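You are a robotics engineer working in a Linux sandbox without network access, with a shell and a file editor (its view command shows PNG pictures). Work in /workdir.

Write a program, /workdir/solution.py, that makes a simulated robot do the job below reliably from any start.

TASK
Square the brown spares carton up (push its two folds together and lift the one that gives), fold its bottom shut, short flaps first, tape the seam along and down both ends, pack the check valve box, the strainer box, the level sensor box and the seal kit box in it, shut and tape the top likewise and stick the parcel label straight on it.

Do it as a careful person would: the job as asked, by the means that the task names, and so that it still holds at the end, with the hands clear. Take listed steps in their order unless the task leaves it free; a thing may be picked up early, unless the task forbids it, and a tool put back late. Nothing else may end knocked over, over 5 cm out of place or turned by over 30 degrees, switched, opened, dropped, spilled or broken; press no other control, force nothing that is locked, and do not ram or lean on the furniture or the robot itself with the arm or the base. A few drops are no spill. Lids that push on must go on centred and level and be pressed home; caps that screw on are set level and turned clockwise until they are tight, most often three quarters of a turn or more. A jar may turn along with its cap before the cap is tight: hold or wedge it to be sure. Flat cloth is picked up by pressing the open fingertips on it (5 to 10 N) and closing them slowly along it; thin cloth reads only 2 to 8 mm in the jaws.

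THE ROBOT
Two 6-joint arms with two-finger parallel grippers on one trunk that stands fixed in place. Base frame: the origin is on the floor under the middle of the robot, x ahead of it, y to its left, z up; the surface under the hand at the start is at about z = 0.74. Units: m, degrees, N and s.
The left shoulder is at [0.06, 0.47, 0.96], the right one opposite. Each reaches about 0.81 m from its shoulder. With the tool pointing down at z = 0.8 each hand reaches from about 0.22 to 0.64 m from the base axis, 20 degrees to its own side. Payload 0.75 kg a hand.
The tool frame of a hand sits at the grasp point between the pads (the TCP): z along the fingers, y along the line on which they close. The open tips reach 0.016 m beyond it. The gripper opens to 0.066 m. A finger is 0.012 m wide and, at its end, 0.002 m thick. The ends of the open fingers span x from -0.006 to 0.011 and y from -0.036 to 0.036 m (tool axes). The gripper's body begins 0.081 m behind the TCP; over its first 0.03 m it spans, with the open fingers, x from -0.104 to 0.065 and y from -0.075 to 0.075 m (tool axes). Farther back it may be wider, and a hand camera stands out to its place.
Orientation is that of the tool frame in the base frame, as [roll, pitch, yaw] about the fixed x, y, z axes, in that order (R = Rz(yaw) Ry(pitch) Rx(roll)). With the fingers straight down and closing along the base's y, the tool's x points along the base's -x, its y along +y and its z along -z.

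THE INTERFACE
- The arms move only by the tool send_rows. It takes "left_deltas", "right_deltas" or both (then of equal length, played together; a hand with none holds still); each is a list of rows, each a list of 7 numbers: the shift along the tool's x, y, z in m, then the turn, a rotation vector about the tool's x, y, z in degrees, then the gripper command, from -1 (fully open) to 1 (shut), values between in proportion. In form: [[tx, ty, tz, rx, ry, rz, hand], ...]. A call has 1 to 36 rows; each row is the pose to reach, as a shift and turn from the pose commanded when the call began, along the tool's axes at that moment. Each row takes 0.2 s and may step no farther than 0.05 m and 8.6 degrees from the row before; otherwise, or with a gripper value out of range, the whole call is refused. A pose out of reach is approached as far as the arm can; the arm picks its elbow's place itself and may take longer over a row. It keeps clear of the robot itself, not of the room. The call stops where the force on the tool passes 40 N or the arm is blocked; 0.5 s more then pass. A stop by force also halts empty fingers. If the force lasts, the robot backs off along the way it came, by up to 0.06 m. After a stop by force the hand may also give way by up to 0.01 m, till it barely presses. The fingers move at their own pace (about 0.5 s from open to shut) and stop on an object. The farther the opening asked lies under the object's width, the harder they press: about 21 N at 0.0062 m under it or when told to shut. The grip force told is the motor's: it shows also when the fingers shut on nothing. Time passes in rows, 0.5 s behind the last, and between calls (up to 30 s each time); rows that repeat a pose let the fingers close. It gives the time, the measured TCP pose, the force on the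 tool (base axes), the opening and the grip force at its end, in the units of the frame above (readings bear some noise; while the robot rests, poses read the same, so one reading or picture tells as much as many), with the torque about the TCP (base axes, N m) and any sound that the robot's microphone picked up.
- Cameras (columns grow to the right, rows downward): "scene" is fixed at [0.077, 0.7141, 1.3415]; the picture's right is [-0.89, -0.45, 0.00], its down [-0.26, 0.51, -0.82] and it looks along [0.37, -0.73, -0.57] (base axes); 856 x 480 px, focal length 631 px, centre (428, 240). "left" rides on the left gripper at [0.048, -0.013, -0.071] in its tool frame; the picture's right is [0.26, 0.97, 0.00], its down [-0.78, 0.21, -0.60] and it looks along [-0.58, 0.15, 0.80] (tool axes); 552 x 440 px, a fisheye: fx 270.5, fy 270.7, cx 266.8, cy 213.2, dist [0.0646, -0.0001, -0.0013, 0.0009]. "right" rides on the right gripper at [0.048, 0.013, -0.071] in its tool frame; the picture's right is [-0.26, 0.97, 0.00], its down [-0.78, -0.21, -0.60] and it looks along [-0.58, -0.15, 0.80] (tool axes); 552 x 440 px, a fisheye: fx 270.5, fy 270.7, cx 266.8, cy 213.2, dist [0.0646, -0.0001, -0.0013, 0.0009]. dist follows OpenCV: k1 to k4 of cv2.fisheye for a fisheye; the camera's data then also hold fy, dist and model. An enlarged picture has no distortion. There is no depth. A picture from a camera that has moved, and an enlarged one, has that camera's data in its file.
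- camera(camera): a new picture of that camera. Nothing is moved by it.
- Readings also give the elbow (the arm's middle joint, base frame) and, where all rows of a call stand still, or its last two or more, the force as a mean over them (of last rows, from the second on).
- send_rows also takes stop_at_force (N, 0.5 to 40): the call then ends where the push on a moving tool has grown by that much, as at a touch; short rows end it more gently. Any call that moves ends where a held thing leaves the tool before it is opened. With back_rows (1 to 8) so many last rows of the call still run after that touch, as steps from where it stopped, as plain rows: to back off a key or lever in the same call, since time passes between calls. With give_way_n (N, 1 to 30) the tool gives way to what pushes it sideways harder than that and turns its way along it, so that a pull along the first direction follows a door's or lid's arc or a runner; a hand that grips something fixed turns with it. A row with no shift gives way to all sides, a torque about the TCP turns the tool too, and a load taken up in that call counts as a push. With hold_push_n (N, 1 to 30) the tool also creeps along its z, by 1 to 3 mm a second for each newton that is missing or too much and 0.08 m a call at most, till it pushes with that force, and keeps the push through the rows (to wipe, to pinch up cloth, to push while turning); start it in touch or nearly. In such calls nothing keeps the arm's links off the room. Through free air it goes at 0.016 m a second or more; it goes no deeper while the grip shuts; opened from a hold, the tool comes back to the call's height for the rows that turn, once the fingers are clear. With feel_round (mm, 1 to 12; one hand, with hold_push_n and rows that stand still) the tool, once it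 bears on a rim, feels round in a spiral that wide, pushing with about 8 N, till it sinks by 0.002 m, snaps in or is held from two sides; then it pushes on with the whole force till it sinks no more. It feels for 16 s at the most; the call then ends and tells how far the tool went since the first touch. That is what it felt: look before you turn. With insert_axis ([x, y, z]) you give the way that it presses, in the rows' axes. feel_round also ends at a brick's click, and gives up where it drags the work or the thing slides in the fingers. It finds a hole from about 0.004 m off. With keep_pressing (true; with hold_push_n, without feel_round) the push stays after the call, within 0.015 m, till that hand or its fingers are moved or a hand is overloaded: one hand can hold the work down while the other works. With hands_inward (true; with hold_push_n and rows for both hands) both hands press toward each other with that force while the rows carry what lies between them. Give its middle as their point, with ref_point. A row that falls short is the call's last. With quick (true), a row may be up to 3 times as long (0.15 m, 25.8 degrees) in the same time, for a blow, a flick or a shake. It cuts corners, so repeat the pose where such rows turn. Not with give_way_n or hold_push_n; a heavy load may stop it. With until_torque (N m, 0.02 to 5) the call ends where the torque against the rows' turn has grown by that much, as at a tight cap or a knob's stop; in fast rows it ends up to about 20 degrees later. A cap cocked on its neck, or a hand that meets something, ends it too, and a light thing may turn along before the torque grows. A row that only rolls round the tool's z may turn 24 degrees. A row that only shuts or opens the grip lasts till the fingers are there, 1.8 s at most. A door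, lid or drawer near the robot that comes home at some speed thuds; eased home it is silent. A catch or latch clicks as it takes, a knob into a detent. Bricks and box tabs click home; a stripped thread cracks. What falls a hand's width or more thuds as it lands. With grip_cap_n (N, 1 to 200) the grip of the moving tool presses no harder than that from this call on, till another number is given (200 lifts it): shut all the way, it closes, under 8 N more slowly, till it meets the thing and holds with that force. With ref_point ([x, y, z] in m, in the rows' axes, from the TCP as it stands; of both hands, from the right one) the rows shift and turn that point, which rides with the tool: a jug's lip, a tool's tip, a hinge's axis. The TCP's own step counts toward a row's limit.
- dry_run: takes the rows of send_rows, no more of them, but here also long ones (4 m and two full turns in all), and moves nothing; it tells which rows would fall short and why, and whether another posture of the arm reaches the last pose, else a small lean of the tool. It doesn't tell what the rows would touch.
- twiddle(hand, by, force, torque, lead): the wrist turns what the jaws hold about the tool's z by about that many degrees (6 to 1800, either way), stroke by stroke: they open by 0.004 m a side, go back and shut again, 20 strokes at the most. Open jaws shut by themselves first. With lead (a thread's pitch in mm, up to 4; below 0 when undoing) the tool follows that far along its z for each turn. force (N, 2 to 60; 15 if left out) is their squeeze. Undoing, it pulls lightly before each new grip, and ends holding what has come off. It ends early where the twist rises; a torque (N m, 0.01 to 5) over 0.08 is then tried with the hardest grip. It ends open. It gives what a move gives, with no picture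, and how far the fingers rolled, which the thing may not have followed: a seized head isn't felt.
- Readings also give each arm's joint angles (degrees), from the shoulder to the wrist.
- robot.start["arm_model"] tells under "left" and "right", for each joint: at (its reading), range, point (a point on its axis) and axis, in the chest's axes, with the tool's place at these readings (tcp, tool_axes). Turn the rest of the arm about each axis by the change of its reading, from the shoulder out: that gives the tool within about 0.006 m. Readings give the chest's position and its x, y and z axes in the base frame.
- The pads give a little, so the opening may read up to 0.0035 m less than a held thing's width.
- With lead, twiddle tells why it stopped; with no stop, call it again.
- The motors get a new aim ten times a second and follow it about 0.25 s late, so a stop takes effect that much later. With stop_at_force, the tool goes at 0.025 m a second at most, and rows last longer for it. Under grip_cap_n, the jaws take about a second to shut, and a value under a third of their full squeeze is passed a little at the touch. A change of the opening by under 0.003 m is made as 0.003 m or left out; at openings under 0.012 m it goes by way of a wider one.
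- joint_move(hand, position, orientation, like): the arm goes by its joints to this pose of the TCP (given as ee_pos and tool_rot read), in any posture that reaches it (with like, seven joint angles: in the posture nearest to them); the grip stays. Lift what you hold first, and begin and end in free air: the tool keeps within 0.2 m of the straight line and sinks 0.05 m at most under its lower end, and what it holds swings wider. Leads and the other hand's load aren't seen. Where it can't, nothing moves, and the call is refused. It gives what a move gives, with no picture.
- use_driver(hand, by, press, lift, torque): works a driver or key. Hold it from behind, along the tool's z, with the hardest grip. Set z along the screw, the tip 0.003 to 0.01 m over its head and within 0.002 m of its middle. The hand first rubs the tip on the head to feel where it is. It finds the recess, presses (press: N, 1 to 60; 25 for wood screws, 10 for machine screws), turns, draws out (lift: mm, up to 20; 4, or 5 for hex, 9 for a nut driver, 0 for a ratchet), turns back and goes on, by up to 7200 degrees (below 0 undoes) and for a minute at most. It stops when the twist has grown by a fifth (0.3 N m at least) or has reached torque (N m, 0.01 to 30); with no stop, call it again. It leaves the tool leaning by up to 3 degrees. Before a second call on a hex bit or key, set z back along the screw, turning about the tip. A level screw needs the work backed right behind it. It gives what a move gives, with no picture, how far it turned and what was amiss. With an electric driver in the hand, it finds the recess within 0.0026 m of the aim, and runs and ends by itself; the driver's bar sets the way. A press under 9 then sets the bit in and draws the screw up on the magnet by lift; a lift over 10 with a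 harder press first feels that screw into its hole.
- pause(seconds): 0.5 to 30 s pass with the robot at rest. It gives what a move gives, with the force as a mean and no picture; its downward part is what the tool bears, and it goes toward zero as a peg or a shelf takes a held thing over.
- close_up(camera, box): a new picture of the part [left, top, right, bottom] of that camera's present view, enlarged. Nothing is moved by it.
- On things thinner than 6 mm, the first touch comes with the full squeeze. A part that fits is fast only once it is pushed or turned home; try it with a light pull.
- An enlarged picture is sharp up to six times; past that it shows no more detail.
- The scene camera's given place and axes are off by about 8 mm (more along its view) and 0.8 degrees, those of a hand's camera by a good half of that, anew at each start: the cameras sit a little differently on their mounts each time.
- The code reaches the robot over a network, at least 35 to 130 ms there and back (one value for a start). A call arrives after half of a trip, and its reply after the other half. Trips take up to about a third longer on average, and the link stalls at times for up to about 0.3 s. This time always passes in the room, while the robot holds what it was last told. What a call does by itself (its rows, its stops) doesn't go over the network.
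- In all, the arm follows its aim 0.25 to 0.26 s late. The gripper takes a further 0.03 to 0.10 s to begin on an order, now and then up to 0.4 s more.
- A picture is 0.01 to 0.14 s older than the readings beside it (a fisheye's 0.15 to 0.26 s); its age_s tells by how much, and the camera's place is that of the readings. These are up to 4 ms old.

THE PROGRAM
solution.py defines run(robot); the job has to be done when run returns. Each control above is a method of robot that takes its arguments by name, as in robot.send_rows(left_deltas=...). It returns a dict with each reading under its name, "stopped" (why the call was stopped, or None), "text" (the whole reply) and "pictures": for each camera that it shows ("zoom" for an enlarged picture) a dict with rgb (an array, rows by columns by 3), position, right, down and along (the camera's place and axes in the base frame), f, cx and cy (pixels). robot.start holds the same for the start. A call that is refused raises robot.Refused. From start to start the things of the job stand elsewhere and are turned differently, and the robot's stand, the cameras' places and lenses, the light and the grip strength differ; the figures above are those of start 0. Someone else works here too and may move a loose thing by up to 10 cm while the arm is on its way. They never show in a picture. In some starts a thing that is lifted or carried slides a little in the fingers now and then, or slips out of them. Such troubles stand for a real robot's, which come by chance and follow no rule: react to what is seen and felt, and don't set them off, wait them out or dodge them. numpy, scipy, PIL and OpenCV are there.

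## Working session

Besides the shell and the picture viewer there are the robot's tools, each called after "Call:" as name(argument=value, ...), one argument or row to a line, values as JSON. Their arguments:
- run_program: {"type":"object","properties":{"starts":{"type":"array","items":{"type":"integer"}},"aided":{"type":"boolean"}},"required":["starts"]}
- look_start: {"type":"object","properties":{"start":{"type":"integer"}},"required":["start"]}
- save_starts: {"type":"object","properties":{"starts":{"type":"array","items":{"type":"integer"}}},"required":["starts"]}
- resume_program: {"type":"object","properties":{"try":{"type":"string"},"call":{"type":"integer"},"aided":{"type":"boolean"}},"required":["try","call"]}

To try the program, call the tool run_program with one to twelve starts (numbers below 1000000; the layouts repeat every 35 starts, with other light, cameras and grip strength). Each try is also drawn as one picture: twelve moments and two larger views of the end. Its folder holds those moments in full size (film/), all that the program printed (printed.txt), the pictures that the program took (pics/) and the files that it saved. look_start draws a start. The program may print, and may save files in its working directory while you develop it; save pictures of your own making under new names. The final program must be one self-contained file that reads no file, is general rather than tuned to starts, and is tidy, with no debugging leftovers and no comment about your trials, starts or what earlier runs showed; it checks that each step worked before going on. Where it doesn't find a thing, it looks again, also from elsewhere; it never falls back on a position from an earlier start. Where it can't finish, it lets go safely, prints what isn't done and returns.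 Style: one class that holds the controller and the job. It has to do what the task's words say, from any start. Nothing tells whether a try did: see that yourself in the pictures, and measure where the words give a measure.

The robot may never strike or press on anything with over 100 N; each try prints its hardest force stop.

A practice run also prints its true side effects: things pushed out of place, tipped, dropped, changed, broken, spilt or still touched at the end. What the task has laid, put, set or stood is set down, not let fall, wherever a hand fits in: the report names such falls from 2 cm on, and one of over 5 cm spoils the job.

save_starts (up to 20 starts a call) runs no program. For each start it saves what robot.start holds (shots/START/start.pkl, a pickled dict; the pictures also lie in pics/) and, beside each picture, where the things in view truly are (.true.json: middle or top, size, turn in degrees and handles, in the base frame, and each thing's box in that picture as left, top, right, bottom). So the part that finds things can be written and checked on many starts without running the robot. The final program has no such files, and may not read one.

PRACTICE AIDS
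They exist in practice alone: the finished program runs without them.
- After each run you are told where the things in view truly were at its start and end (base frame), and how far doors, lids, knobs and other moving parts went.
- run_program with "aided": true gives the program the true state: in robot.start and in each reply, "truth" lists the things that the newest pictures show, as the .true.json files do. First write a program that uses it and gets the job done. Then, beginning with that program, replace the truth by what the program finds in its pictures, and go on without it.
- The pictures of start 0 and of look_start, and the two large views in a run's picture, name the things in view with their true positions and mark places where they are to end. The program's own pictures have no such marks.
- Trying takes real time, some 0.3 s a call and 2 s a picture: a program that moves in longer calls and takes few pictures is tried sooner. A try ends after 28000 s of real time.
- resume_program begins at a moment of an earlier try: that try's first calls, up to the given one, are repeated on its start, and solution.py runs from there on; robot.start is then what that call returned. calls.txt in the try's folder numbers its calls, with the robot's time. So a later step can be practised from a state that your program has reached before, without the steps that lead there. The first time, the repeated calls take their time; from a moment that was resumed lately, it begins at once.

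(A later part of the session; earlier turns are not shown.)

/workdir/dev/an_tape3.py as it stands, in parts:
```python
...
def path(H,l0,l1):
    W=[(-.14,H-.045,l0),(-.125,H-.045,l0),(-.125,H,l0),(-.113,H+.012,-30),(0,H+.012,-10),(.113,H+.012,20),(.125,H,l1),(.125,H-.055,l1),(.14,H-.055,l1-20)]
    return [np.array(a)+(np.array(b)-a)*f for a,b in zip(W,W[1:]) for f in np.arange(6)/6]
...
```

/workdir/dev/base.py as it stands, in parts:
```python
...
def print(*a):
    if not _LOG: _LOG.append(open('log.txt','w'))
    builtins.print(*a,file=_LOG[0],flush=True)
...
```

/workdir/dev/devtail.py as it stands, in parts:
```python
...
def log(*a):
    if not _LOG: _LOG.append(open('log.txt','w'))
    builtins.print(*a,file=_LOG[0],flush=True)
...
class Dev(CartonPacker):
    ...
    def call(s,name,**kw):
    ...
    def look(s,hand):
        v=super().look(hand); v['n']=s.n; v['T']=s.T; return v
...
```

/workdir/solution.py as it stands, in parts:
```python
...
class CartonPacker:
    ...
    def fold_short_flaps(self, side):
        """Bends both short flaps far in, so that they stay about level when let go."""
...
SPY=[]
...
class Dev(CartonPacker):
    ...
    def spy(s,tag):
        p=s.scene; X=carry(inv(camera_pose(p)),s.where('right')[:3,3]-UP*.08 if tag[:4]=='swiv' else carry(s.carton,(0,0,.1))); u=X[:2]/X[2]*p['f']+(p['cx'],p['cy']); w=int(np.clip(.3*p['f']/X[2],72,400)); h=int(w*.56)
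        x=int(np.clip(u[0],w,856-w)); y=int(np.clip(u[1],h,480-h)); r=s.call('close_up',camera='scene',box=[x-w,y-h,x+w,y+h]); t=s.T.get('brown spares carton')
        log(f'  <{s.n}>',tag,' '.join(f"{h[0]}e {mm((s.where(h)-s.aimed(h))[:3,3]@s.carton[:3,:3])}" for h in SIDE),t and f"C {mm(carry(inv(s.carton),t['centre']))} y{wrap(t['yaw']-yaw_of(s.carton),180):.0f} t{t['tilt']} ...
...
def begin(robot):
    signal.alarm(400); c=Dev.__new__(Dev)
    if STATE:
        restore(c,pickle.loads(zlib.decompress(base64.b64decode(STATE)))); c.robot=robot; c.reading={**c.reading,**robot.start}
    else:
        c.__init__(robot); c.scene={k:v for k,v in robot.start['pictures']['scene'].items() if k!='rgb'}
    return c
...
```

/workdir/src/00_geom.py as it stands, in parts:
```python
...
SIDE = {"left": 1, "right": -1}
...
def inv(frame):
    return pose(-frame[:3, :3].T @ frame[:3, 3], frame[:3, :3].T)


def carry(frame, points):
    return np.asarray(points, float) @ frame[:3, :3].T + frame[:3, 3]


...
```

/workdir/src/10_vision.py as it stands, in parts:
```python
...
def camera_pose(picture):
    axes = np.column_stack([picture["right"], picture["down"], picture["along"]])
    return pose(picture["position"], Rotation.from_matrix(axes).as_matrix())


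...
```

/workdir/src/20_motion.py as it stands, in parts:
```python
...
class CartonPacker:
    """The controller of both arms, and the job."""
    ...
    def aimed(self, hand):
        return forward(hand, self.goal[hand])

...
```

View /workdir/tmp/m.png

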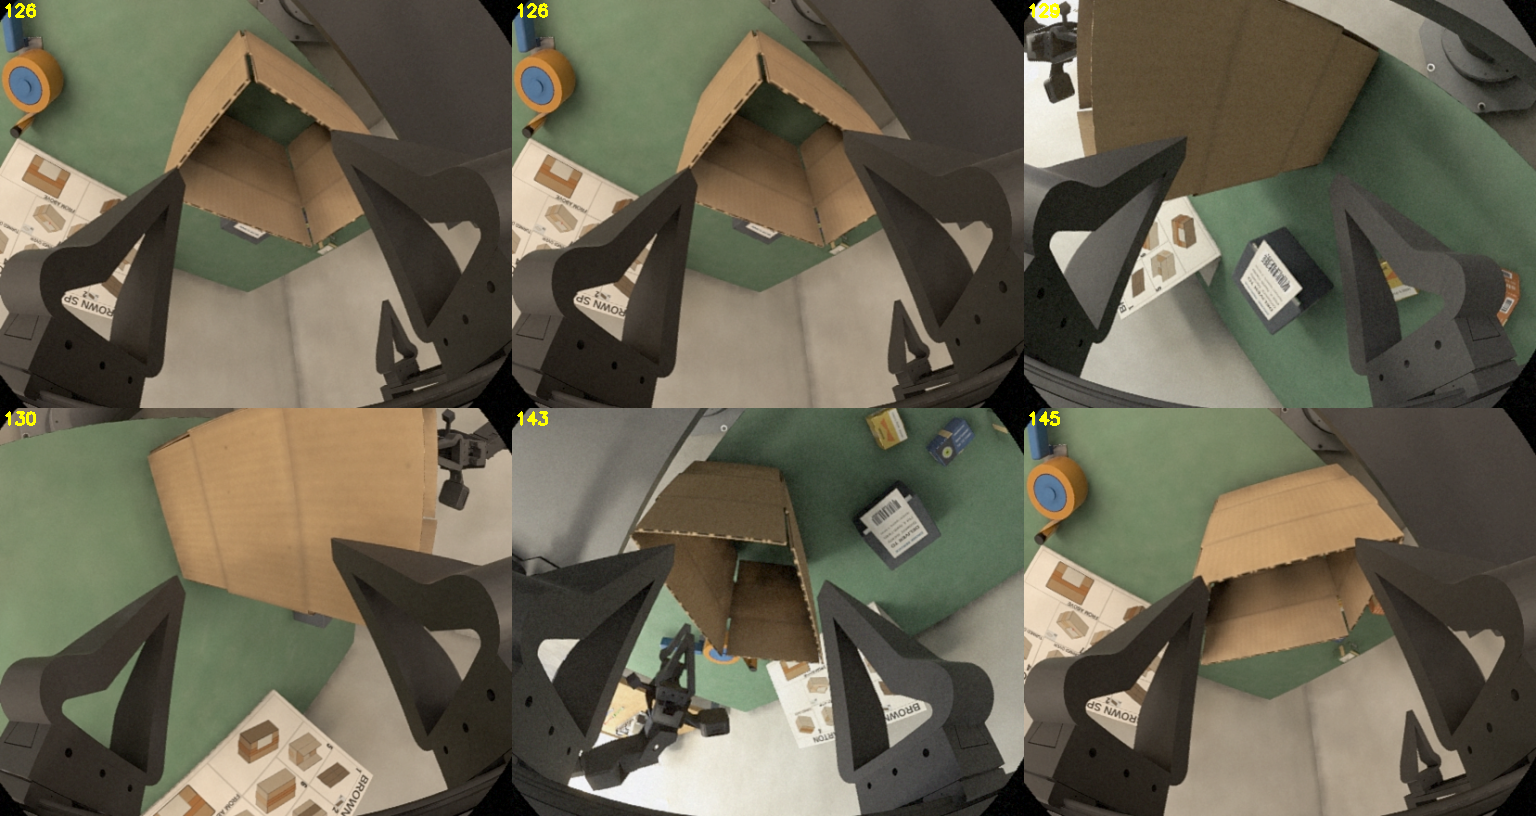

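```bash
cd /workdir; ls runs/058_start27/film; cat src/00_geom.py
```

```text
00_0s.png
01_18s.png
02_43s.png
03_59s.png
04_87s.png
05_116s.png
06_138s.png
07_166s.png
08_201s.png
09_229s.png
10_296s.png
11_334s.png
"""Erects, tapes, packs and labels a carton with two soft arms."""
from contextlib import suppress
from functools import lru_cache, partial

import cv2
import numpy as np
from scipy.ndimage import gaussian_filter1d
from scipy.spatial.distance import cdist
from scipy.spatial.transform import Rotation

TABLE = 0.74
PLATE = 0.84
UP = np.array([0.0, 0.0, 1.0])
SIDE = {"left": 1, "right": -1}
SHOULDER = {hand: np.array([0.06, 0.47 * s, 0.96]) for hand, s in SIDE.items()}
OWN_END = {"left": 0, "right": 180}
OTHER = {"left": "right", "right": "left"}
LOW = np.array([-125.0, -104, 2, -175, -105, -175])
HIGH = np.array([135.0, 70, 153, 175, 126, 175])
GIVE = np.array([0.6, 0.21, 0.25, 0.6, 0.5, 0.6])
JAW = 0.066
TIP = 0.016

# What calibration finds for an arm, and how far off that may be: joint offsets (degrees), the joints' flex
# under weight (degrees per N m), and the camera's shift (mm) and turn (degrees) on its mount.
ERRORS = np.array([0, 0, 0, 0, 0, 0, 0, 0.03, 0, 0.1, 0.2, 0, 0, 0, 0, 0, 0, 0])
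LEEWAY = np.array([1.2, 0.8, 0.8, 2.5, 2, 2.5, 0.01, 0.08, 0.1, 0.3, 0.4, 0.1, 3, 3, 5, 0.5, 0.5, 0.5])

# The carton. Its frame lies on the table under its middle, x along the seam toward the left hand.
LONG, WIDE, WALL, FLAP = 0.22, 0.15, 0.096, 0.075
END, HALF_TUBE = 0.113, 0.1235
SHUT = {"bottom": 0.174, "top": 0.1}
AXLE = (0.025, 0.125)

# The tape gun as it lies: x along the handle toward the roller, z up.
ROLLER, ROLLER_RADIUS = np.array([0.1415, -0.0505, 0]), 0.012
GUN_HEIGHT, GUN_MASS = 0.029, 0.45
GUN_OUTLINE = np.array([(x, y, z) for z in (-0.027, 0.025) for x, y in (
    (-0.154, -0.017), (-0.016, 0.01), (0, 0.047), (0.037, 0.063), (0.09, 0.03), (0.154, -0.05), (0.135, -0.063))])

# The boxes in packing order, and where each goes in the carton.
BOXES = {"check valve": (0.07, 0.045, 0.035), "strainer": (0.06, 0.04, 0.04),
         "level sensor": (0.08, 0.04, 0.03), "seal kit": (0.055, 0.045, 0.028)}
SLOTS = {"check valve": (0.007, -0.029), "strainer": (0.015, 0.031),
         "level sensor": (-0.061, 0.032), "seal kit": (-0.066, -0.03)}
LABEL, LABEL_HEIGHT, LABEL_SPOT = (0.076, 0.114), 0.075, (0.004, -0.024)
TRIES = 6


class Trouble(Exception):
    """A step could not be done."""


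# ---------------------------------------------------------------- geometry

def vec(*values):
    return np.array(values, float)


def unit(v):
    v = np.asarray(v, float)
    return v / np.linalg.norm(v, axis=-1, keepdims=True)


def sin(degrees):
    return np.sin(np.radians(degrees))


def cos(degrees):
    return np.cos(np.radians(degrees))


def heading(v):
    return np.degrees(np.arctan2(v[1], v[0]))


def wrap(degrees, period=360):
    return (degrees + period / 2) % period - period / 2


def rx(degrees):
    c, s = cos(degrees), sin(degrees)
    return np.array([[1, 0, 0], [0, c, -s], [0, s, c]])


def ry(degrees):
    c, s = cos(degrees), sin(degrees)
    return np.array([[c, 0, s], [0, 1, 0], [-s, 0, c]])


def rz(degrees):
    c, s = cos(degrees), sin(degrees)
    return np.array([[c, -s, 0], [s, c, 0], [0, 0, 1]])


def turn(rotvec):
    return cv2.Rodrigues(np.radians(np.asarray(rotvec, float)))[0]


def turn_of(matrix):
    return Rotation.from_matrix(matrix[:3, :3]).as_rotvec(degrees=True)


def pose(position=(0, 0, 0), matrix=None):
    frame = np.eye(4)
    frame[:3, 3] = position
    if matrix is not None:
        frame[:3, :3] = matrix
    return frame


def inv(frame):
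    return pose(-frame[:3, :3].T @ frame[:3, 3], frame[:3, :3].T)


def carry(frame, points):
    return np.asarray(points, float) @ frame[:3, :3].T + frame[:3, 3]


def shifted(frame, by):
    return pose(frame[:3, 3] + np.asarray(by, float), frame[:3, :3])


def blend(a, b, share):
    return pose(a[:3, 3] + (b[:3, 3] - a[:3, 3]) * share,
                a[:3, :3] @ turn(turn_of(inv(a) @ b) * share))


def aim(z, x=None, y=None):
    """Axes with the given z, and with x or y as near to the given one as can be."""
    z = unit(z)
    x = unit(np.cross(y, z)) if x is None else unit(x - z * (np.asarray(x) @ z))
    return np.column_stack([x, np.cross(z, x), z])


def tool_at(place, matrix, point=(0, 0, 0)):
    """The tool pose that brings a point of the tool to a place."""
    return pose(np.asarray(place, float) - matrix @ np.asarray(point, float), matrix)


def on_table(x, y, yaw, height=0.0):
    return pose((x, y, TABLE + height), rz(yaw))


def yaw_of(frame):
    return heading(frame[:3, 0])


def place_of(frame):
    return *frame[:2, 3], yaw_of(frame)


def apart(a, b):
    """How far a thing's rim has moved between two of its frames."""
    return np.linalg.norm(a[:2, 3] - b[:2, 3]) + abs(wrap(yaw_of(a) - yaw_of(b))) / 1000


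def block(frame, low, high):
    """An obstacle that spans from low to high in a frame."""
    low, high = np.asarray(low, float), np.asarray(high, float)
    return inv(frame @ pose((low + high) / 2)), (high - low) / 2


def distances(blocks, points):
    """How far each point lies outside each block (below 0: inside)."""
    frames, halves = np.array([b[0] for b in blocks]), np.array([b[1] for b in blocks])
    out = np.abs(points @ frames[:, :3, :3].transpose(0, 2, 1) + frames[:, None, :3, 3]) - halves[:, None]
    return np.linalg.norm(np.maximum(out, 0), axis=2) + np.minimum(out.max(2), 0)


def outline(first, last, half, z=0.02):
    """Points round a rectangle that runs from first to last along x."""
    xs, ys = [np.linspace(a, b, 2 + int((b - a) / 0.025)) for a, b in ((first, last), (-half, half))]
    return np.array([(x, y, z) for x in xs for y in (-half, half)] + [(x, y, z) for x in (first, last) for y in ys])


def leaning(tilt, toward, camera="across"):
    """Tool axes that point down and lean back toward a heading, with the hand's camera across, under or over."""
    back = vec(cos(toward), sin(toward), 0)
    front = {"across": np.cross(UP, back), "under": back - UP, "over": UP - back}[camera]
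    return aim(-back * sin(tilt) - UP * cos(tilt), front)


def spread(ways, step, twist):
    """Closely spaced poses along ways of equal length, the same number for each."""
    poses = [[] for _ in ways]
    for leg in range(len(ways[0]) - 1):
        moves = [inv(way[leg]) @ way[leg + 1] for way in ways]
        count = max(max(np.linalg.norm(m[:3, 3]) / step, np.linalg.norm(turn_of(m)) / twist) for m in moves)
        count = max(1, int(np.ceil(count - 1e-6)))
        for way, some in zip(ways, poses):
            some += [blend(way[leg], way[leg + 1], (i + 1) / count) for i in range(count)]
    return poses


def nudge(values):
    """A small pose from a shift in mm and a turn in degrees."""
    return pose(np.asarray(values[:3]) / 1000, turn(values[3:6]))


ROLLS = (pose(), pose(matrix=rz(180)))
CORNERS = np.array([(x, y, z) for x in (-1, 1) for y in (-1, 1) for z in (-1, 1)])


# -------------------------------------------------------------- kinematics

def links(hand, q):
    """Tool pose, joint axes and joint places at the joint angles q."""
    s = SIDE[hand]
    waist = rz(-s * q[0])
    upper = waist @ ry(q[1])
    fore = upper @ ry(q[2])
    rolled = fore @ rz(-s * q[3])
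    bent = rolled @ ry(q[4])
    shoulder = SHOULDER[hand]
    elbow = shoulder + upper @ vec(0.06, 0, 0.3)
    wrist = elbow + 0.3 * fore[:, 2]
    tool = pose(wrist + 0.2 * bent[:, 2], bent @ rz(-s * q[5]))
    axes = [-s * UP, waist[:, 1], waist[:, 1], -s * fore[:, 2], rolled[:, 1], -s * bent[:, 2]]
    return tool, np.array(axes), np.array([shoulder, shoulder, elbow, wrist, wrist, wrist])


def forward(hand, q):
    return links(hand, q)[0]


def stretch(hand, tool):
    """How far the wrist is from the shoulder."""
    return np.linalg.norm(tool[:3, 3] - 0.2 * tool[:3, 2] - SHOULDER[hand])


def inverse(hand, tool, near=None, margin=3.0):
    """Joint angles for a tool pose (the wrist posture nearest to near), or None."""
    s = SIDE[hand]
    w = tool[:3, 3] - 0.2 * tool[:3, 2] - SHOULDER[hand]
    out, far, upper = np.hypot(w[0], w[1]), np.linalg.norm(w), np.hypot(0.06, 0.3)
    if not 0.1 < far < 0.602:
        return None
    lean = np.degrees(np.arctan2(out, w[2]) - np.arccos((far ** 2 + upper ** 2 - 0.09) / (2 * far * upper)))
    q1, q2 = -s * heading(w), lean - heading((0.3, 0.06))
    q3 = heading((w[2] - upper * cos(lean), out - upper * sin(lean))) % 360 - q2
    m = (rz(-s * q1) @ ry(q2 + q3)).T @ tool[:3, :3]
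    q4, q6 = -s * heading(m[:2, 2]), -s * heading((-m[2, 0], m[2, 1]))
    q5 = np.degrees(np.arccos(np.clip(m[2, 2], -1, 1)))
    both = [vec(q1, q2, q3, wrap(q4), q5, wrap(q6)), vec(q1, q2, q3, wrap(q4 + 180), -q5, wrap(q6 + 180))]
    if near is None:
        q = min(both, key=lambda q: abs(q[3]))
    else:
        q = min(both, key=lambda q: np.abs(q - near)[3:5].sum())
    return q if (q > LOW + margin).all() and (q < HIGH - margin).all() else None


def trace(hand, q, poses):
    """The joint path from q through closely spaced poses, or None."""
    path = [q]
    for tool in poses:
        path.append(inverse(hand, tool, path[-1], 1.5))
        if path[-1] is None or np.abs(path[-1] - path[-2]).max() > 60:
            return None
    return path[1:]


def postures(hand, way):
    """The joint paths along a way, one for each wrist posture that can follow it."""
    q = inverse(hand, way[0], None, -360)
    if q is None:
        return []
    paths = []
    for first in (q, vec(*q[:3], wrap(q[3] + 180), -q[4], wrap(q[5] + 180))):
        path = trace(hand, first, way[:1] + spread([way], 0.03, 10)[0])
        if path and np.abs(path)[:, 4].min() < 12:
            path = trace(hand, first, way[:1] + spread([way], 0.006, 2)[0])
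        paths += [np.array(path)] if path else []
    return paths


def strain(path):
    """How near a joint path comes to limits, to a straight elbow or to a straight wrist (0: not near)."""
    limit = np.minimum(path - LOW, HIGH - path).min()
    return (max(0, 12 - limit) / 6) ** 2 + (max(0, 60 - path[:, 2].min()) / 12) ** 2 + (
        max(0, 20 - np.abs(path[:, 4]).min()) / 10) ** 2


def weight_torques(hand, q, load=None):
    """Torque of the arm's own weight, and of a load (mass, place in the tool), on each joint."""
    tool, axes, places = links(hand, q)
    shoulder, elbow, wrist = places[1:4]
    masses = [(1, 0.80, shoulder + 0.65 * (elbow - shoulder)), (2, 0.32, elbow + 0.35 * (wrist - elbow)),
              (3, 0.41, elbow + 0.85 * (wrist - elbow)), (4, 0.12, carry(tool, (0, 0, -0.15))),
              (5, 0.55, carry(tool, (-0.015, 0, -0.1)))]
    if load is not None:
        masses.append((5, load[0], carry(tool, load[1])))
    torques = np.zeros(6)
    for last, mass, place in masses:
        lever = place - places[:last + 1]
        torques[:last + 1] += 9.81 * mass * (axes[:last + 1, 1] * lever[:, 0] - axes[:last + 1, 0] * lever[:, 1])
    return torques


def push_torques(hand, q, force, point=(0, 0, 0)):
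    """The joint torques with which a point of the tool exerts a force."""
    tool, axes, places = links(hand, q)
    return (axes * np.cross(carry(tool, point) - places, force)).sum(1)


@lru_cache(maxsize=None)
def hand_points(opening=JAW):
    """Outermost points of the gripper in the tool frame."""
    points = []
    for s in (-1, 1):
        points += [(x, s * (opening / 2 + 0.002), 0.016) for x in (-0.006, 0.008)]
        points += [(x, s * (opening / 2 + y), -0.058) for x in (-0.031, 0.028) for y in (0.006, 0.028)]
        points += [(x, s * (opening / 2 + y), -0.02) for x in (-0.018, 0.018) for y in (0.003, 0.014)]
        points += [(x, s * y, z) for x in (-0.025, 0.025) for y, z in ((0.075, -0.078), (0.075, -0.105), (0.045, -0.078))]
        points += [(x, s * 0.025, z) for x in (0.04, 0.072) for z in (-0.066, -0.095)]
        points += [(x, s * 0.022, z) for x in (-0.115, -0.06) for z in (-0.088, -0.135)]
        points += [(x, s * 0.035, z) for x in (-0.035, 0.035) for z in (-0.15, -0.22)]
    return np.array(points)
```

View /workdir/runs/058_start27/film.png

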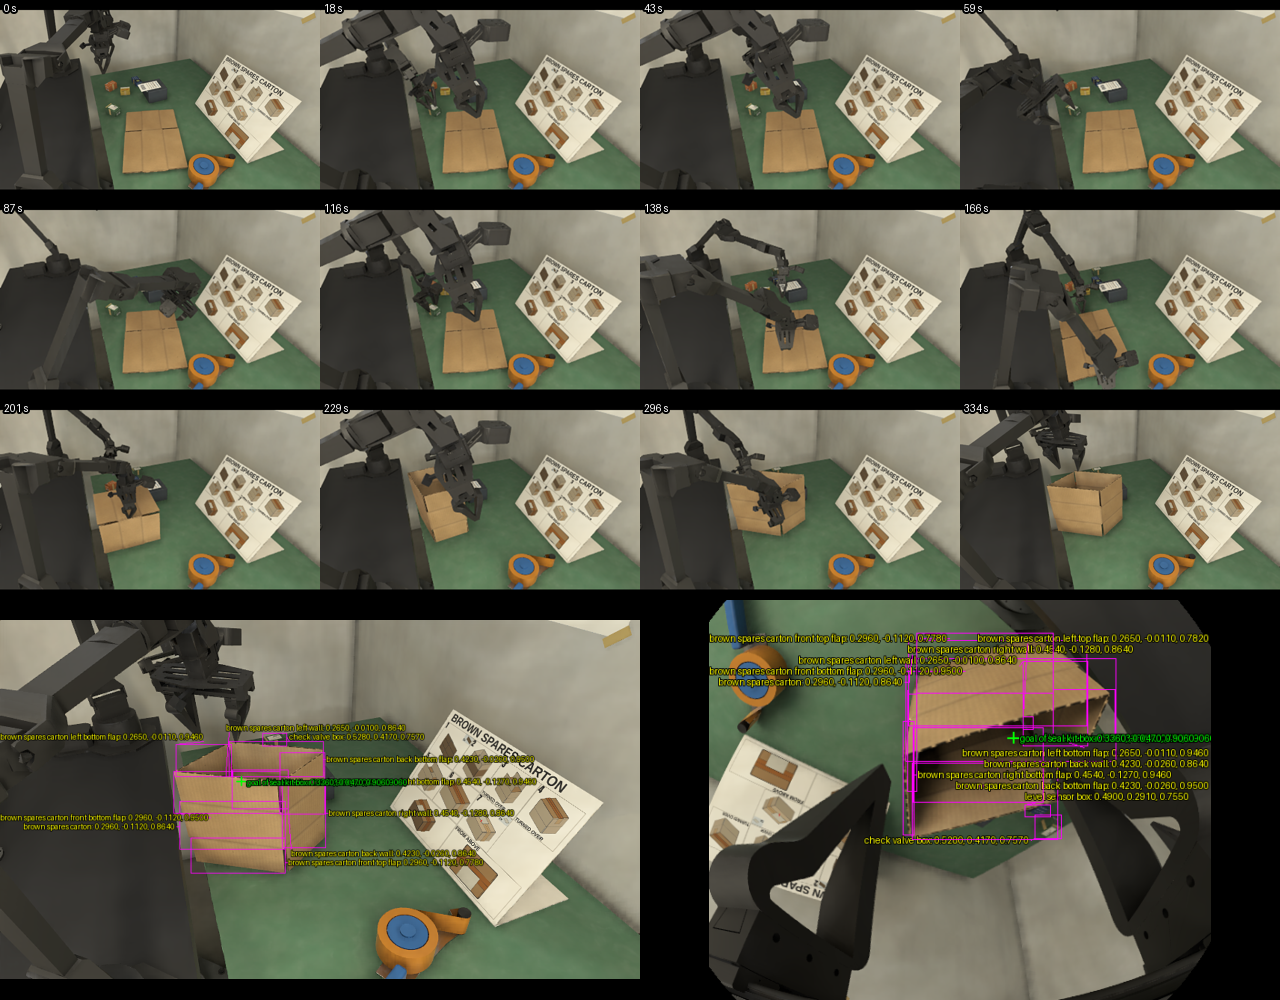

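```bash
cd /workdir; cat > dev/z6.py <<'E'
SPY.append(lambda tag: False)
def run(robot):
    c=begin(robot)
    old=c.both
    def both(tool,stations,**k):
        if len(stations)<10: return old(tool,stations,**k)
        for i in range(0,len(stations),3):
            old(tool,stations[i:i+3],**k); c.spy(f'a{stations[min(i+2,len(stations)-1)][0]}')
        if stations[-1][0]>60: raise SystemExit
    c.both=both
    try: c.fold_short_flaps('bottom')
    except SystemExit: pass
E
./mk dev/z6.py 058_start27 stand; grep -n "TRIES =" solution.py
```

```text
resume call 126
47:TRIES = 6
```

Call:
resume_program(
  try="058_start27",
  call=126,
  aided=true,
)

```text
start 27: the program crashed; ended at 252 s after 4 calls; force stops 0; side effects: none; picture: runs/059_start27/film.png
truly, at the start (base frame, m): brown spares carton middle [0.449, -0.117, 0.742], turned -105.0 degrees; check valve box middle [0.296, 0.051, 0.757], turned 126.0 degrees; brown spares carton inside top [0.408, -0.105, 0.818], turned -105.0 degrees; strainer box middle [0.328, 0.285, 0.76], turned -150.0 degrees; level sensor box middle [0.49, 0.291, 0.755], turned 99.0 degrees; seal kit box middle [0.397, 0.208, 0.754], turned 167.0 degrees; parcel label middle [0.517, 0.115, 0.815], turned -89.0 degrees; label feeder middle [0.543, 0.116, 0.777], turned -89.0 degrees; brown spares carton left bottom flap middle [0.378, -0.061, 0.748], turned to 0.0 degrees (shut 90.0, open 0.0); brown spares carton front bottom flap middle [0.365, -0.094, 0.742], turned to 0.0 degrees (shut 90.0, open 0.0); brown spares carton back bottom flap middle [0.326, -0.238, 0.751], turned to 0.0 degrees (shut 90.0, open 0.0); brown spares carton left wall middle [0.458, -0.083, 0.748], turned to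 2.0 degrees (shut 90.0, open 0.0); brown spares carton right bottom flap middle [0.32, -0.273, 0.744], turned to -0.0 degrees (shut 90.0, open 0.0); brown spares carton back wall middle [0.409, -0.261, 0.751], turned to 178.0 degrees (shut 90.0, open 0.0); brown spares carton right wall middle [0.4, -0.295, 0.744], turned to 2.0 degrees (shut 90.0, open 0.0); brown spares carton left top flap middle [0.537, -0.105, 0.748], turned to 0.0 degrees (shut 90.0, open 0.0)
truly, at the end (base frame, m): brown spares carton middle [0.238, -0.067, 0.864], turned -80.0 degrees; check valve box middle [0.528, 0.417, 0.757], turned -177.0 degrees; strainer box middle [0.328, 0.285, 0.76], turned -150.0 degrees; level sensor box middle [0.49, 0.291, 0.755], turned 99.0 degrees; seal kit box middle [0.397, 0.208, 0.754], turned 167.0 degrees; parcel label middle [0.517, 0.115, 0.815], turned -89.0 degrees; brown spares carton left bottom flap middle [0.297, 0.048, 0.946], turned to 0.3 degrees (shut 90.0, open 0.0); brown spares carton right bottom flap middle [0.334, -0.173, 0.946], turned to 0.1 degrees (shut 90.0, open 0.0); brown spares carton left wall middle [0.297, 0.048, 0.864], turned to 83.1 degrees (shut 90.0, open 0.0); brown spares carton right wall middle [0.334, -0.173, 0.864], turned to 83.1 degrees (shut 90.0, open 0.0); brown spares carton left top flap middle [0.297, 0.047, 0.782], turned to 1.2 degrees (shut 90.0, open 0.0); brown spares carton right top flap middle [0.334, -0.173, 0.782], turned to -0.0 degrees (shut 90.0, open 0.0); brown spares carton front bottom flap middle [0.239, -0.066, 0.95], turned to 0.7 degrees (shut 90.0, open 0.0); brown spares carton back bottom flap middle [0.391, -0.058, 0.95], turned to 1.4 degrees (shut 90.0, open 0.0); brown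 spares carton back wall middle [0.392, -0.058, 0.864], turned to 96.9 degrees (shut 90.0, open 0.0); brown spares carton front top flap middle [0.239, -0.066, 0.778], turned to 1.3 degrees (shut 90.0, open 0.0)
truly, parts that move: brown spares carton left bottom flap turns from 90 (shut) to 0 (open) degrees: 0 at the start, 0 to 0.3 on the way, 0.3 at the end; brown spares carton front bottom flap turns from 90 (shut) to 0 (open) degrees: 0 at the start, 0 to 0.8 on the way, 0.7 at the end; brown spares carton back bottom flap turns from 90 (shut) to 0 (open) degrees: 0 at the start, -14.2 to 1.4 on the way, 1.4 at the end; brown spares carton left wall turns from 90 (shut) to 0 (open) degrees: 2 at the start, 2 to 135 on the way, 83.1 at the end; brown spares carton right bottom flap turns from 90 (shut) to 0 (open) degrees: -0 at the start, -0 to 0.1 on the way, 0.1 at the end; brown spares carton back wall turns from 90 (shut) to 0 (open) degrees: 178 at the start, 45 to 178 on the way, 96.9 at the end; brown spares carton right wall turns from 90 (shut) to 0 (open) degrees: 2 at the start, 2 to 135 on the way, 83.1 at the end; brown spares carton left top flap turns from 90 (shut) to 0 (open) degrees: 0 at the start, 0 to 1.3 on the way, 1.2 at the end
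Traceback (most recent call last):
  File "solution.py", line 2291, in run
    try: c.fold_short_flaps('bottom')
         ~~~~~~~~~~~~~~~~~~^^^^^^^^^^
  File "solution.py", line 1476, in fold_short_flaps
    straddle = self.line_up("carton", straddle, [(0, 0.05), *bend[::4]], dict.fromkeys(SIDE, JAW))
  File "solution.py", line 988, in line_up
    self.close_in(name, gaps, approach)
    ~~~~~~~~~~~~~^^^^^^^^^^^^^^^^^^^^^^
  File "solution.py", line 1187, in close_in
    seen = self.recognise(name, [self.look(hand) for hand in hands])
  File "solution.py", line 2190, in recognise
    if not MOCK: keep(f'r{s.n:04d}{name[:4]}',(s.bare(),name,[{k:x for k,x in v.items() if k not in('tints','shown')} for v in views]))
                 ~~~~^^^^^^^^^^^^^^^^^^^^^^^^^^^^^^^^^^^^^^^^^^^^^^^^^^^^^^^^^^^^^^^^^^^^^^^^^^^^^^^^^^^^^^^^^^^^^^^^^^^^^^^^^^^^^^^^^^
  File "solution.py", line 2135, in keep
    def keep(name,obj): pickle.dump(obj,open(name+'.pkl','wb'))
                        ~~~~~~~~~~~^^^^^^^^^^^^^^^^^^^^^^^^^^^^
AttributeError: Can't get local object 'run.<locals>.both'
```

```bash
cd /workdir; cat > dev/z6.py <<'E'
def both(c,tool,stations,**k):
    old=partial(CartonPacker.both,c)
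    if len(stations)<10: return old(tool,stations,**k)
    for i in range(0,len(stations),2):
        old(tool,stations[i:i+2],**k); c.spy(f'a{stations[min(i+1,len(stations)-1)][0]}')
    if stations[-1][0]>60: raise SystemExit
Dev.both=both
def run(robot):
    c=begin(robot)
    try: c.fold_short_flaps('bottom')
    except SystemExit: pass
E
./mk dev/z6.py 058_start27 stand
```

```text
resume call 126
```

Call:
resume_program(
  try="058_start27",
  call=126,
  aided=true,
)

```text
start 27: the program ran to its end; ended at 265 s after 23 calls; force stops 0; side effects: pk carton left bottom is still touched; pk carton front bottom is still touched; picture: runs/060_start27/film.png
truly, at the start (base frame, m): brown spares carton middle [0.449, -0.117, 0.742], turned -105.0 degrees; check valve box middle [0.296, 0.051, 0.757], turned 126.0 degrees; brown spares carton inside top [0.408, -0.105, 0.818], turned -105.0 degrees; strainer box middle [0.328, 0.285, 0.76], turned -150.0 degrees; level sensor box middle [0.49, 0.291, 0.755], turned 99.0 degrees; seal kit box middle [0.397, 0.208, 0.754], turned 167.0 degrees; parcel label middle [0.517, 0.115, 0.815], turned -89.0 degrees; label feeder middle [0.543, 0.116, 0.777], turned -89.0 degrees; brown spares carton left bottom flap middle [0.378, -0.061, 0.748], turned to 0.0 degrees (shut 90.0, open 0.0); brown spares carton front bottom flap middle [0.365, -0.094, 0.742], turned to 0.0 degrees (shut 90.0, open 0.0); brown spares carton back bottom flap middle [0.326, -0.238, 0.751], turned to 0.0 degrees (shut 90.0, open 0.0); brown spares carton left wall middle [0.458, -0.083, 0.748], turned to 2.0 degrees (shut 90.0, open 0.0); brown spares carton right bottom flap middle [0.32, -0.273, 0.744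], turned to -0.0 degrees (shut 90.0, open 0.0); brown spares carton back wall middle [0.409, -0.261, 0.751], turned to 178.0 degrees (shut 90.0, open 0.0); brown spares carton right wall middle [0.4, -0.295, 0.744], turned to 2.0 degrees (shut 90.0, open 0.0); brown spares carton left top flap middle [0.537, -0.105, 0.748], turned to 0.0 degrees (shut 90.0, open 0.0)
truly, at the end (base frame, m): brown spares carton middle [0.297, -0.109, 0.864], turned -32.0 degrees; check valve box middle [0.528, 0.417, 0.757], turned -177.0 degrees; strainer box middle [0.328, 0.285, 0.76], turned -150.0 degrees; seal kit box middle [0.397, 0.208, 0.754], turned 167.0 degrees; parcel label middle [0.517, 0.115, 0.815], turned -89.0 degrees; brown spares carton left bottom flap middle [0.271, -0.015, 0.946], turned to 1.5 degrees (shut 90.0, open 0.0); brown spares carton front bottom flap middle [0.297, -0.109, 0.95], turned to -0.1 degrees (shut 90.0, open 0.0); brown spares carton left wall middle [0.27, -0.014, 0.864], turned to 58.9 degrees (shut 90.0, open 0.0); brown spares carton right bottom flap middle [0.459, -0.132, 0.946], turned to 1.3 degrees (shut 90.0, open 0.0); brown spares carton right wall middle [0.459, -0.132, 0.864], turned to 58.9 degrees (shut 90.0, open 0.0); brown spares carton left top flap middle [0.271, -0.014, 0.782], turned to 1.2 degrees (shut 90.0, open 0.0); brown spares carton front top flap middle [0.297, -0.109, 0.778], turned to -0.0 degrees (shut 90.0, open 0.0); brown spares carton back bottom flap middle [0.432, -0.037, 0.95], turned to -0.1 degrees (shut 90.0, open 0.0); brown spares carton back wall middle [0.432, -0.037, 0.864], turned to 121.1 degrees (shut 90.0, open 0.0); brown spares carton right top flap middle [0.459, -0.133, 0.782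], turned to -0.0 degrees (shut 90.0, open 0.0); label feeder middle [0.543, 0.116, 0.777], turned -89.0 degrees
truly, parts that move: brown spares carton left bottom flap turns from 90 (shut) to 0 (open) degrees: 0 at the start, 0 to 5.3 on the way, 1.5 at the end; brown spares carton front bottom flap turns from 90 (shut) to 0 (open) degrees: 0 at the start, -0.1 to 0.7 on the way, -0.1 at the end; brown spares carton back bottom flap turns from 90 (shut) to 0 (open) degrees: 0 at the start, -0.1 to 1.4 on the way, -0.1 at the end; brown spares carton left wall turns from 90 (shut) to 0 (open) degrees: 2 at the start, 2 to 83.1 on the way, 58.9 at the end; brown spares carton right bottom flap turns from 90 (shut) to 0 (open) degrees: -0 at the start, -0 to 4.9 on the way, 1.3 at the end; brown spares carton back wall turns from 90 (shut) to 0 (open) degrees: 178 at the start, 96.9 to 178 on the way, 121.1 at the end; brown spares carton right wall turns from 90 (shut) to 0 (open) degrees: 2 at the start, 2 to 83.1 on the way, 58.9 at the end; brown spares carton left top flap turns from 90 (shut) to 0 (open) degrees: 0 at the start, 0 to 1.2 on the way, 1.2 at the end
```

```bash
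cd /workdir; cut -c1-140 runs/060_start27/log.txt; ./pm 060_start27 3 0.7 7 9 11 13 15 17
```

```text
 [130] carto clo 74 mv 0,-1,1 err 2,2,1,0 form [6, 1, -2, 1] w83 B1/1/0/0 T././1/-0
  <133> a6 le 2,-1,-1 re -1,1,-2 C 2,74,123 y4 t90 w83 B1/1/5/5 T././1/-0  
  <135> a14 le 2,0,-1 re -1,1,-2 C 1,65,123 y19 t90 w67 B0/0/4/4 T././1/-0  
  <137> a22 le 2,0,-1 re -1,1,-2 C 3,62,123 y24 t90 w60 B0/0/4/4 T././1/-0  
  <139> a30 le 2,-0,-1 re -0,1,-1 C 3,60,123 y30 t90 w53 B-0/-0/4/4 T././1/-0  
  <141> a38 le 2,1,-1 re -2,0,-2 C 1,61,123 y34 t90 w49 B-0/-0/3/1 T././1/-0  
  <143> a46 le 2,1,-1 re -2,-0,-0 C 4,59,123 y36 t90 w45 B-0/-0/3/1 T././1/-0  
  <145> a54 le 2,1,-1 re -1,1,-0 C -31,43,123 y45 t90 w54 B-0/-0/1/1 T0/./1/.  
  <147> a62 le 2,1,0 re -0,1,-1 C -44,28,123 y48 t90 w60 B-0/-0/2/1 T0/./1/.  
  <149> a70 le 2,0,0 re -1,1,-1 C -45,24,123 y48 t90 w59 B-0/-0/2/1 T-0/./1/.  
```

View /workdir/tmp/m.png

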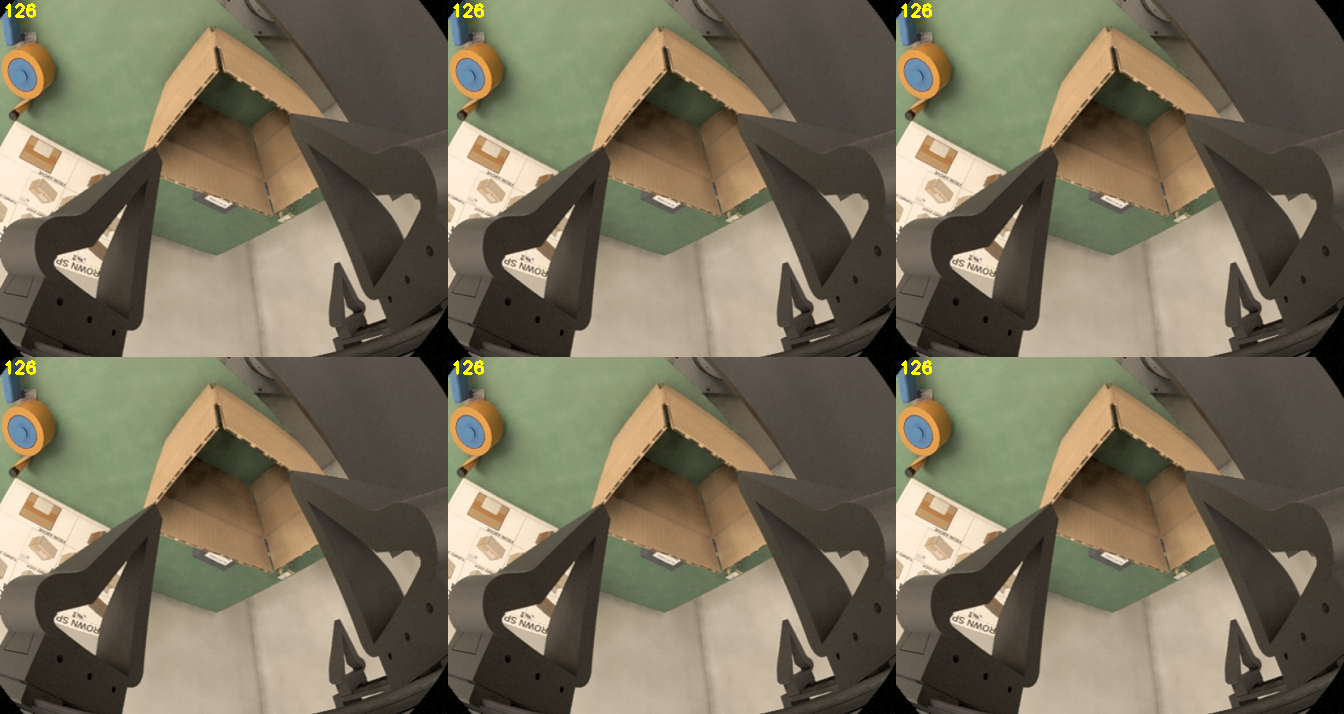

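```bash
cd /workdir; ./pm 060_start27 2 0.9 133 135 137 141; for r in runs/057_start* runs/058_start*; do echo $r $(grep -B1 -E '^== (square|stand) ' $r/log.txt | grep -o ' w[0-9]* ' | tr -d '\n') $(grep -E '^== (stand|shortsb)' $r/log.txt | cut -d' ' -f2,4); done
```

```text
runs/057_start0 w85 w89 stand 1 shortsb 1
runs/057_start11 w85 w87 stand 3 shortsb 1
runs/057_start14 w85 w93 stand 3 shortsb 1
runs/057_start18 w88 w89 stand 1 shortsb 1
runs/057_start19 w85
runs/057_start2 w84 w85 stand 2 shortsb 1
runs/057_start21 w84 w88 stand 2 shortsb 1
runs/057_start27 w84
runs/057_start31 w85 w88 stand 1 shortsb 1
runs/057_start8 w84 w88 stand 3 shortsb 1
runs/058_start14 w85 w83 stand 1 shortsb 1
runs/058_start19 w84 w82 stand 1 shortsb 1
runs/058_start27 w84 w83 stand 1
```

View /workdir/tmp/m.png

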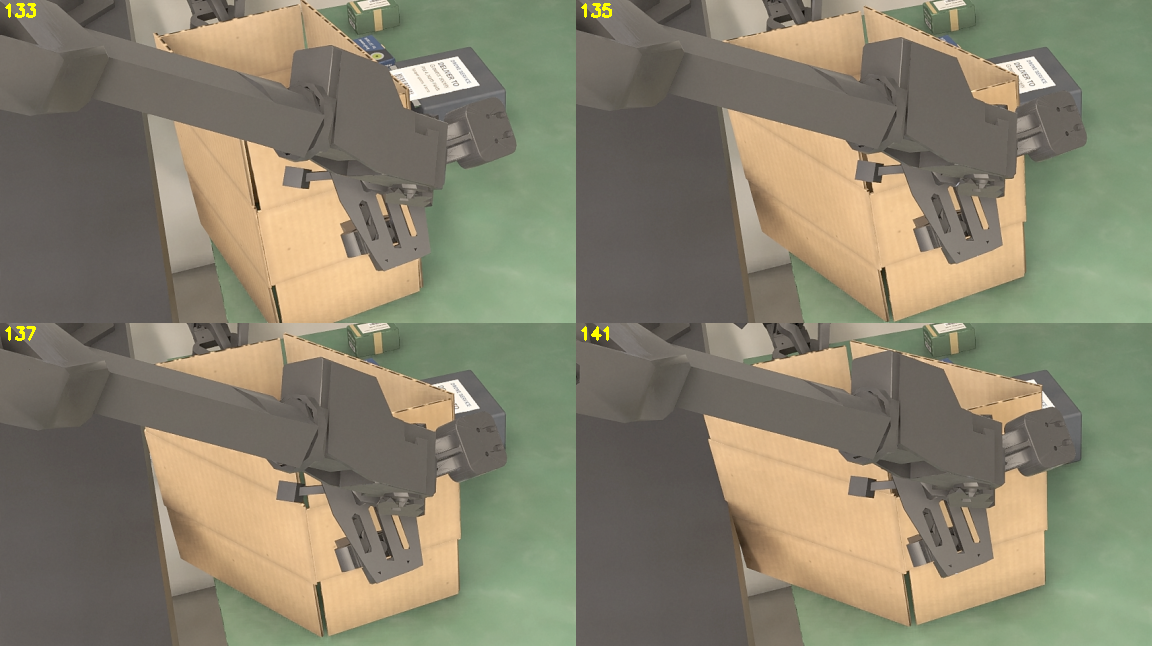

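```bash
cd /workdir; for r in runs/057_start* runs/058_start*; do echo $r $(grep -A1 -E '^== stand ' $r/log.txt | tail -1 | cut -c1-110); done; grep -n "stand_up2[0-9]\|stand_up3" runs/058_start1[49]/log.txt | cut -c1-140
```

```text
runs/057_start0 [136] carto clo 82 mv 0,-1,0 err -4,-3,-0,-0 form [2, 1, -3, 0] w89 B0/0/0/0 T././0/-0
runs/057_start11 [178] carto clo 72 mv 0,-0,-0 err -5,5,-1,-1 form [3, 2, -2, 0] w87 B1/0/-0/0 T././0/0
runs/057_start14 [259] carto clo 81 mv 0,-1,-0 err -1,-5,-0,0 form [-3, 1, -3, -1] w93 B1/-1/-1/0 T./0/0/0
runs/057_start18 [132] carto clo 72 mv 0,-0,-1 err -4,2,0,-1 form [1, -1, 2, 3] w89 B0/0/0/0 T././0/-0
runs/057_start19
runs/057_start2 [156] carto clo 83 mv -1,-0,-0 err -2,4,-1,0 form [5, -1, -3, 0] w85 B0/0/0/0 T././0/-0
runs/057_start21 [153] carto clo 84 mv -0,-1,0 err 1,3,-1,-0 form [2, 0, -4, 1] w88 B0/0/0/0 T././0/-0
runs/057_start27
runs/057_start31 [141] carto clo 78 mv 1,-1,-0 err -1,2,-0,0 form [2, 1, -3, 0] w88 B1/0/0/0 T././0/-0
runs/057_start8 [182] carto clo 65 mv 0,2,-0 err 1,5,-0,-0 form [3, -1, 1, 1] w88 B1/0/-0/0 T././0/-0
runs/058_start14 [166] carto clo 77 mv 0,-1,-0 err -2,-5,-0,-0 form [7, 0, -1, 0] w83 B0/1/0/0 T././0/-0
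runs/058_start19 [152] carto clo 81 mv -1,-1,-0 err -2,-2,-0,-1 form [8, 0, 1, 0] w82 B0/1/1/0 T././0/-0
runs/058_start27 [130] carto clo 75 mv -0,-1,1 err 2,2,1,0 form [6, 1, -2, 2] w83 B1/1/0/0 T././1/-0
runs/058_start14/log.txt:46:  <147> stand_up21 le -0,-1,1 re -0,0,2 C -3,4,0 y-0 t0 w85 B0/0/0/0 T./0/0/.  o66
runs/058_start14/log.txt:47:  <150> stand_up24 le 1,-2,-1 re -1,1,3 C 65,95,131 y6 t88 w84 B0/-2/0/0 T./0/0/-0  o2
runs/058_start14/log.txt:48:  <152> stand_up25 le -1,-4,9 re -1,1,3 C 63,94,123 y6 t90 w83 B0/1/0/0 T./0/0/-0  o2
runs/058_start14/log.txt:49:  <158> stand_up30 le 0,5,-17 re -0,1,3 C 15,81,124 y0 t90 w83 B0/1/0/0 T2/-1/0/.  o30
runs/058_start14/log.txt:96:  <298> stand_up21 le 1,-0,0 re -0,1,-4 C 0,4,155 y-0 t180 w89 B90/./90/90 T0/1/0/-0  o66
runs/058_start14/log.txt:97:  <301> stand_up24 le 1,2,-1 re -0,2,-4 C 9,-31,66 y1 t93 w89 B90/./90/. T-2/1/0/-0  o2
runs/058_start14/log.txt:98:  <303> stand_up25 le -1,-2,7 re -0,2,-4 C 3,-31,50 y1 t90 w89 B90/./90/. T0/1/0/-0  o2
runs/058_start14/log.txt:99:  <309> stand_up30 le 0,3,-16 re 0,3,-4 C 4,-71,50 y0 t90 w89 B90/90/90/. T0/1/-0/-0  o30
runs/058_start19/log.txt:42:  <133> stand_up21 le 0,1,2 re -1,-1,-2 C -0,1,0 y-0 t0 w84 B0/0/0/0 T./0/0/.  o66
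runs/058_start19/log.txt:43:  <136> stand_up24 le 1,1,-1 re -1,0,-2 C 88,90,131 y-0 t87 w82 B0/-2/0/0 T./0/0/.  o2
runs/058_start19/log.txt:44:  <138> stand_up25 le -0,-2,9 re -1,0,-2 C 85,89,121 y1 t89 w82 B0/1/0/0 T./0/0/.  o2
runs/058_start19/log.txt:45:  <144> stand_up30 le 0,3,-23 re -1,1,-1 C 17,76,124 y1 t90 w82 B0/1/1/0 T./-1/0/.  o30
runs/058_start19/log.txt:91:  <270> stand_up21 le 0,-1,1 re -0,-1,-2 C 3,0,154 y1 t180 w87 B90/./90/. T0/0/0/-0  o66
runs/058_start19/log.txt:92:  <273> stand_up24 le 1,0,-1 re -0,0,-2 C 8,-41,67 y-0 t93 w87 B90/./90/. T-2/0/0/-0  o2
runs/058_start19/log.txt:93:  <275> stand_up25 le 0,-2,5 re -0,0,-2 C 5,-41,49 y1 t90 w87 B90/./90/. T1/0/0/-0  o2
runs/058_start19/log.txt:94:  <281> stand_up30 le 0,2,-17 re -0,1,-2 C 6,-75,50 y1 t90 w87 B90/90/90/. T1/0/0/-0  o30
```

```bash
cd /workdir; cat > tmp/t5.py <<'E'
import cv2,sys
sys.path.insert(0,'.')
import importlib.machinery as M
pm=M.SourceFileLoader('pm','pm').load_module()
F=pm.files('060_start27')
ims=[cv2.imread(F[n]) for n in (133,135)]
print([i.shape for i in ims])
cv2.imwrite('tmp/m.png',cv2.resize(cv2.vconcat(ims),None,fx=1.2,fy=1.2))
E
python3 tmp/t5.py
```

```text
[(480, 856, 3), (480, 856, 3)]
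```

```bash
cd /workdir; cat > dev/z6.py <<'E'
def peek(c,tag):
    p=c.scene
    for P in ((-.11,.075,.23),(.11,.075,.23),(.11,-.075,.23),(-.11,-.075,.23)):
        X=carry(inv(camera_pose(p)),carry(c.carton,P)); u=X[:2]/X[2]*p['f']+(p['cx'],p['cy']); x,y=int(u[0]),int(u[1])
        c.call('close_up',camera='scene',box=[x-72,y-40,x+72,y+40])
    log(c.n,tag,[ (t['name'][19:],t.get('now'),t.get('size')) for t in c.T.values() if 'bottom' in t['name'] or 'wall' in t['name']])
def both(c,tool,stations,**k):
    old=partial(CartonPacker.both,c)
    if len(stations)<10: return old(tool,stations,**k)
    log('roll',[np.round((inv(c.carton)@c.aimed(h))[:3,:3],2).tolist() for h in SIDE])
    peek(c,'before')
    for a in (0,4,7):
        old(tool,[(a,)],**k); c.spy(f'a{a}')
    peek(c,'at')
    for h in SIDE: c.look(h)
    raise SystemExit
Dev.both=both
def run(robot):
    c=begin(robot)
    try: c.fold_short_flaps('bottom')
    except SystemExit: pass
E
./mk dev/z6.py 058_start27 stand
```

```text
resume call 126
```

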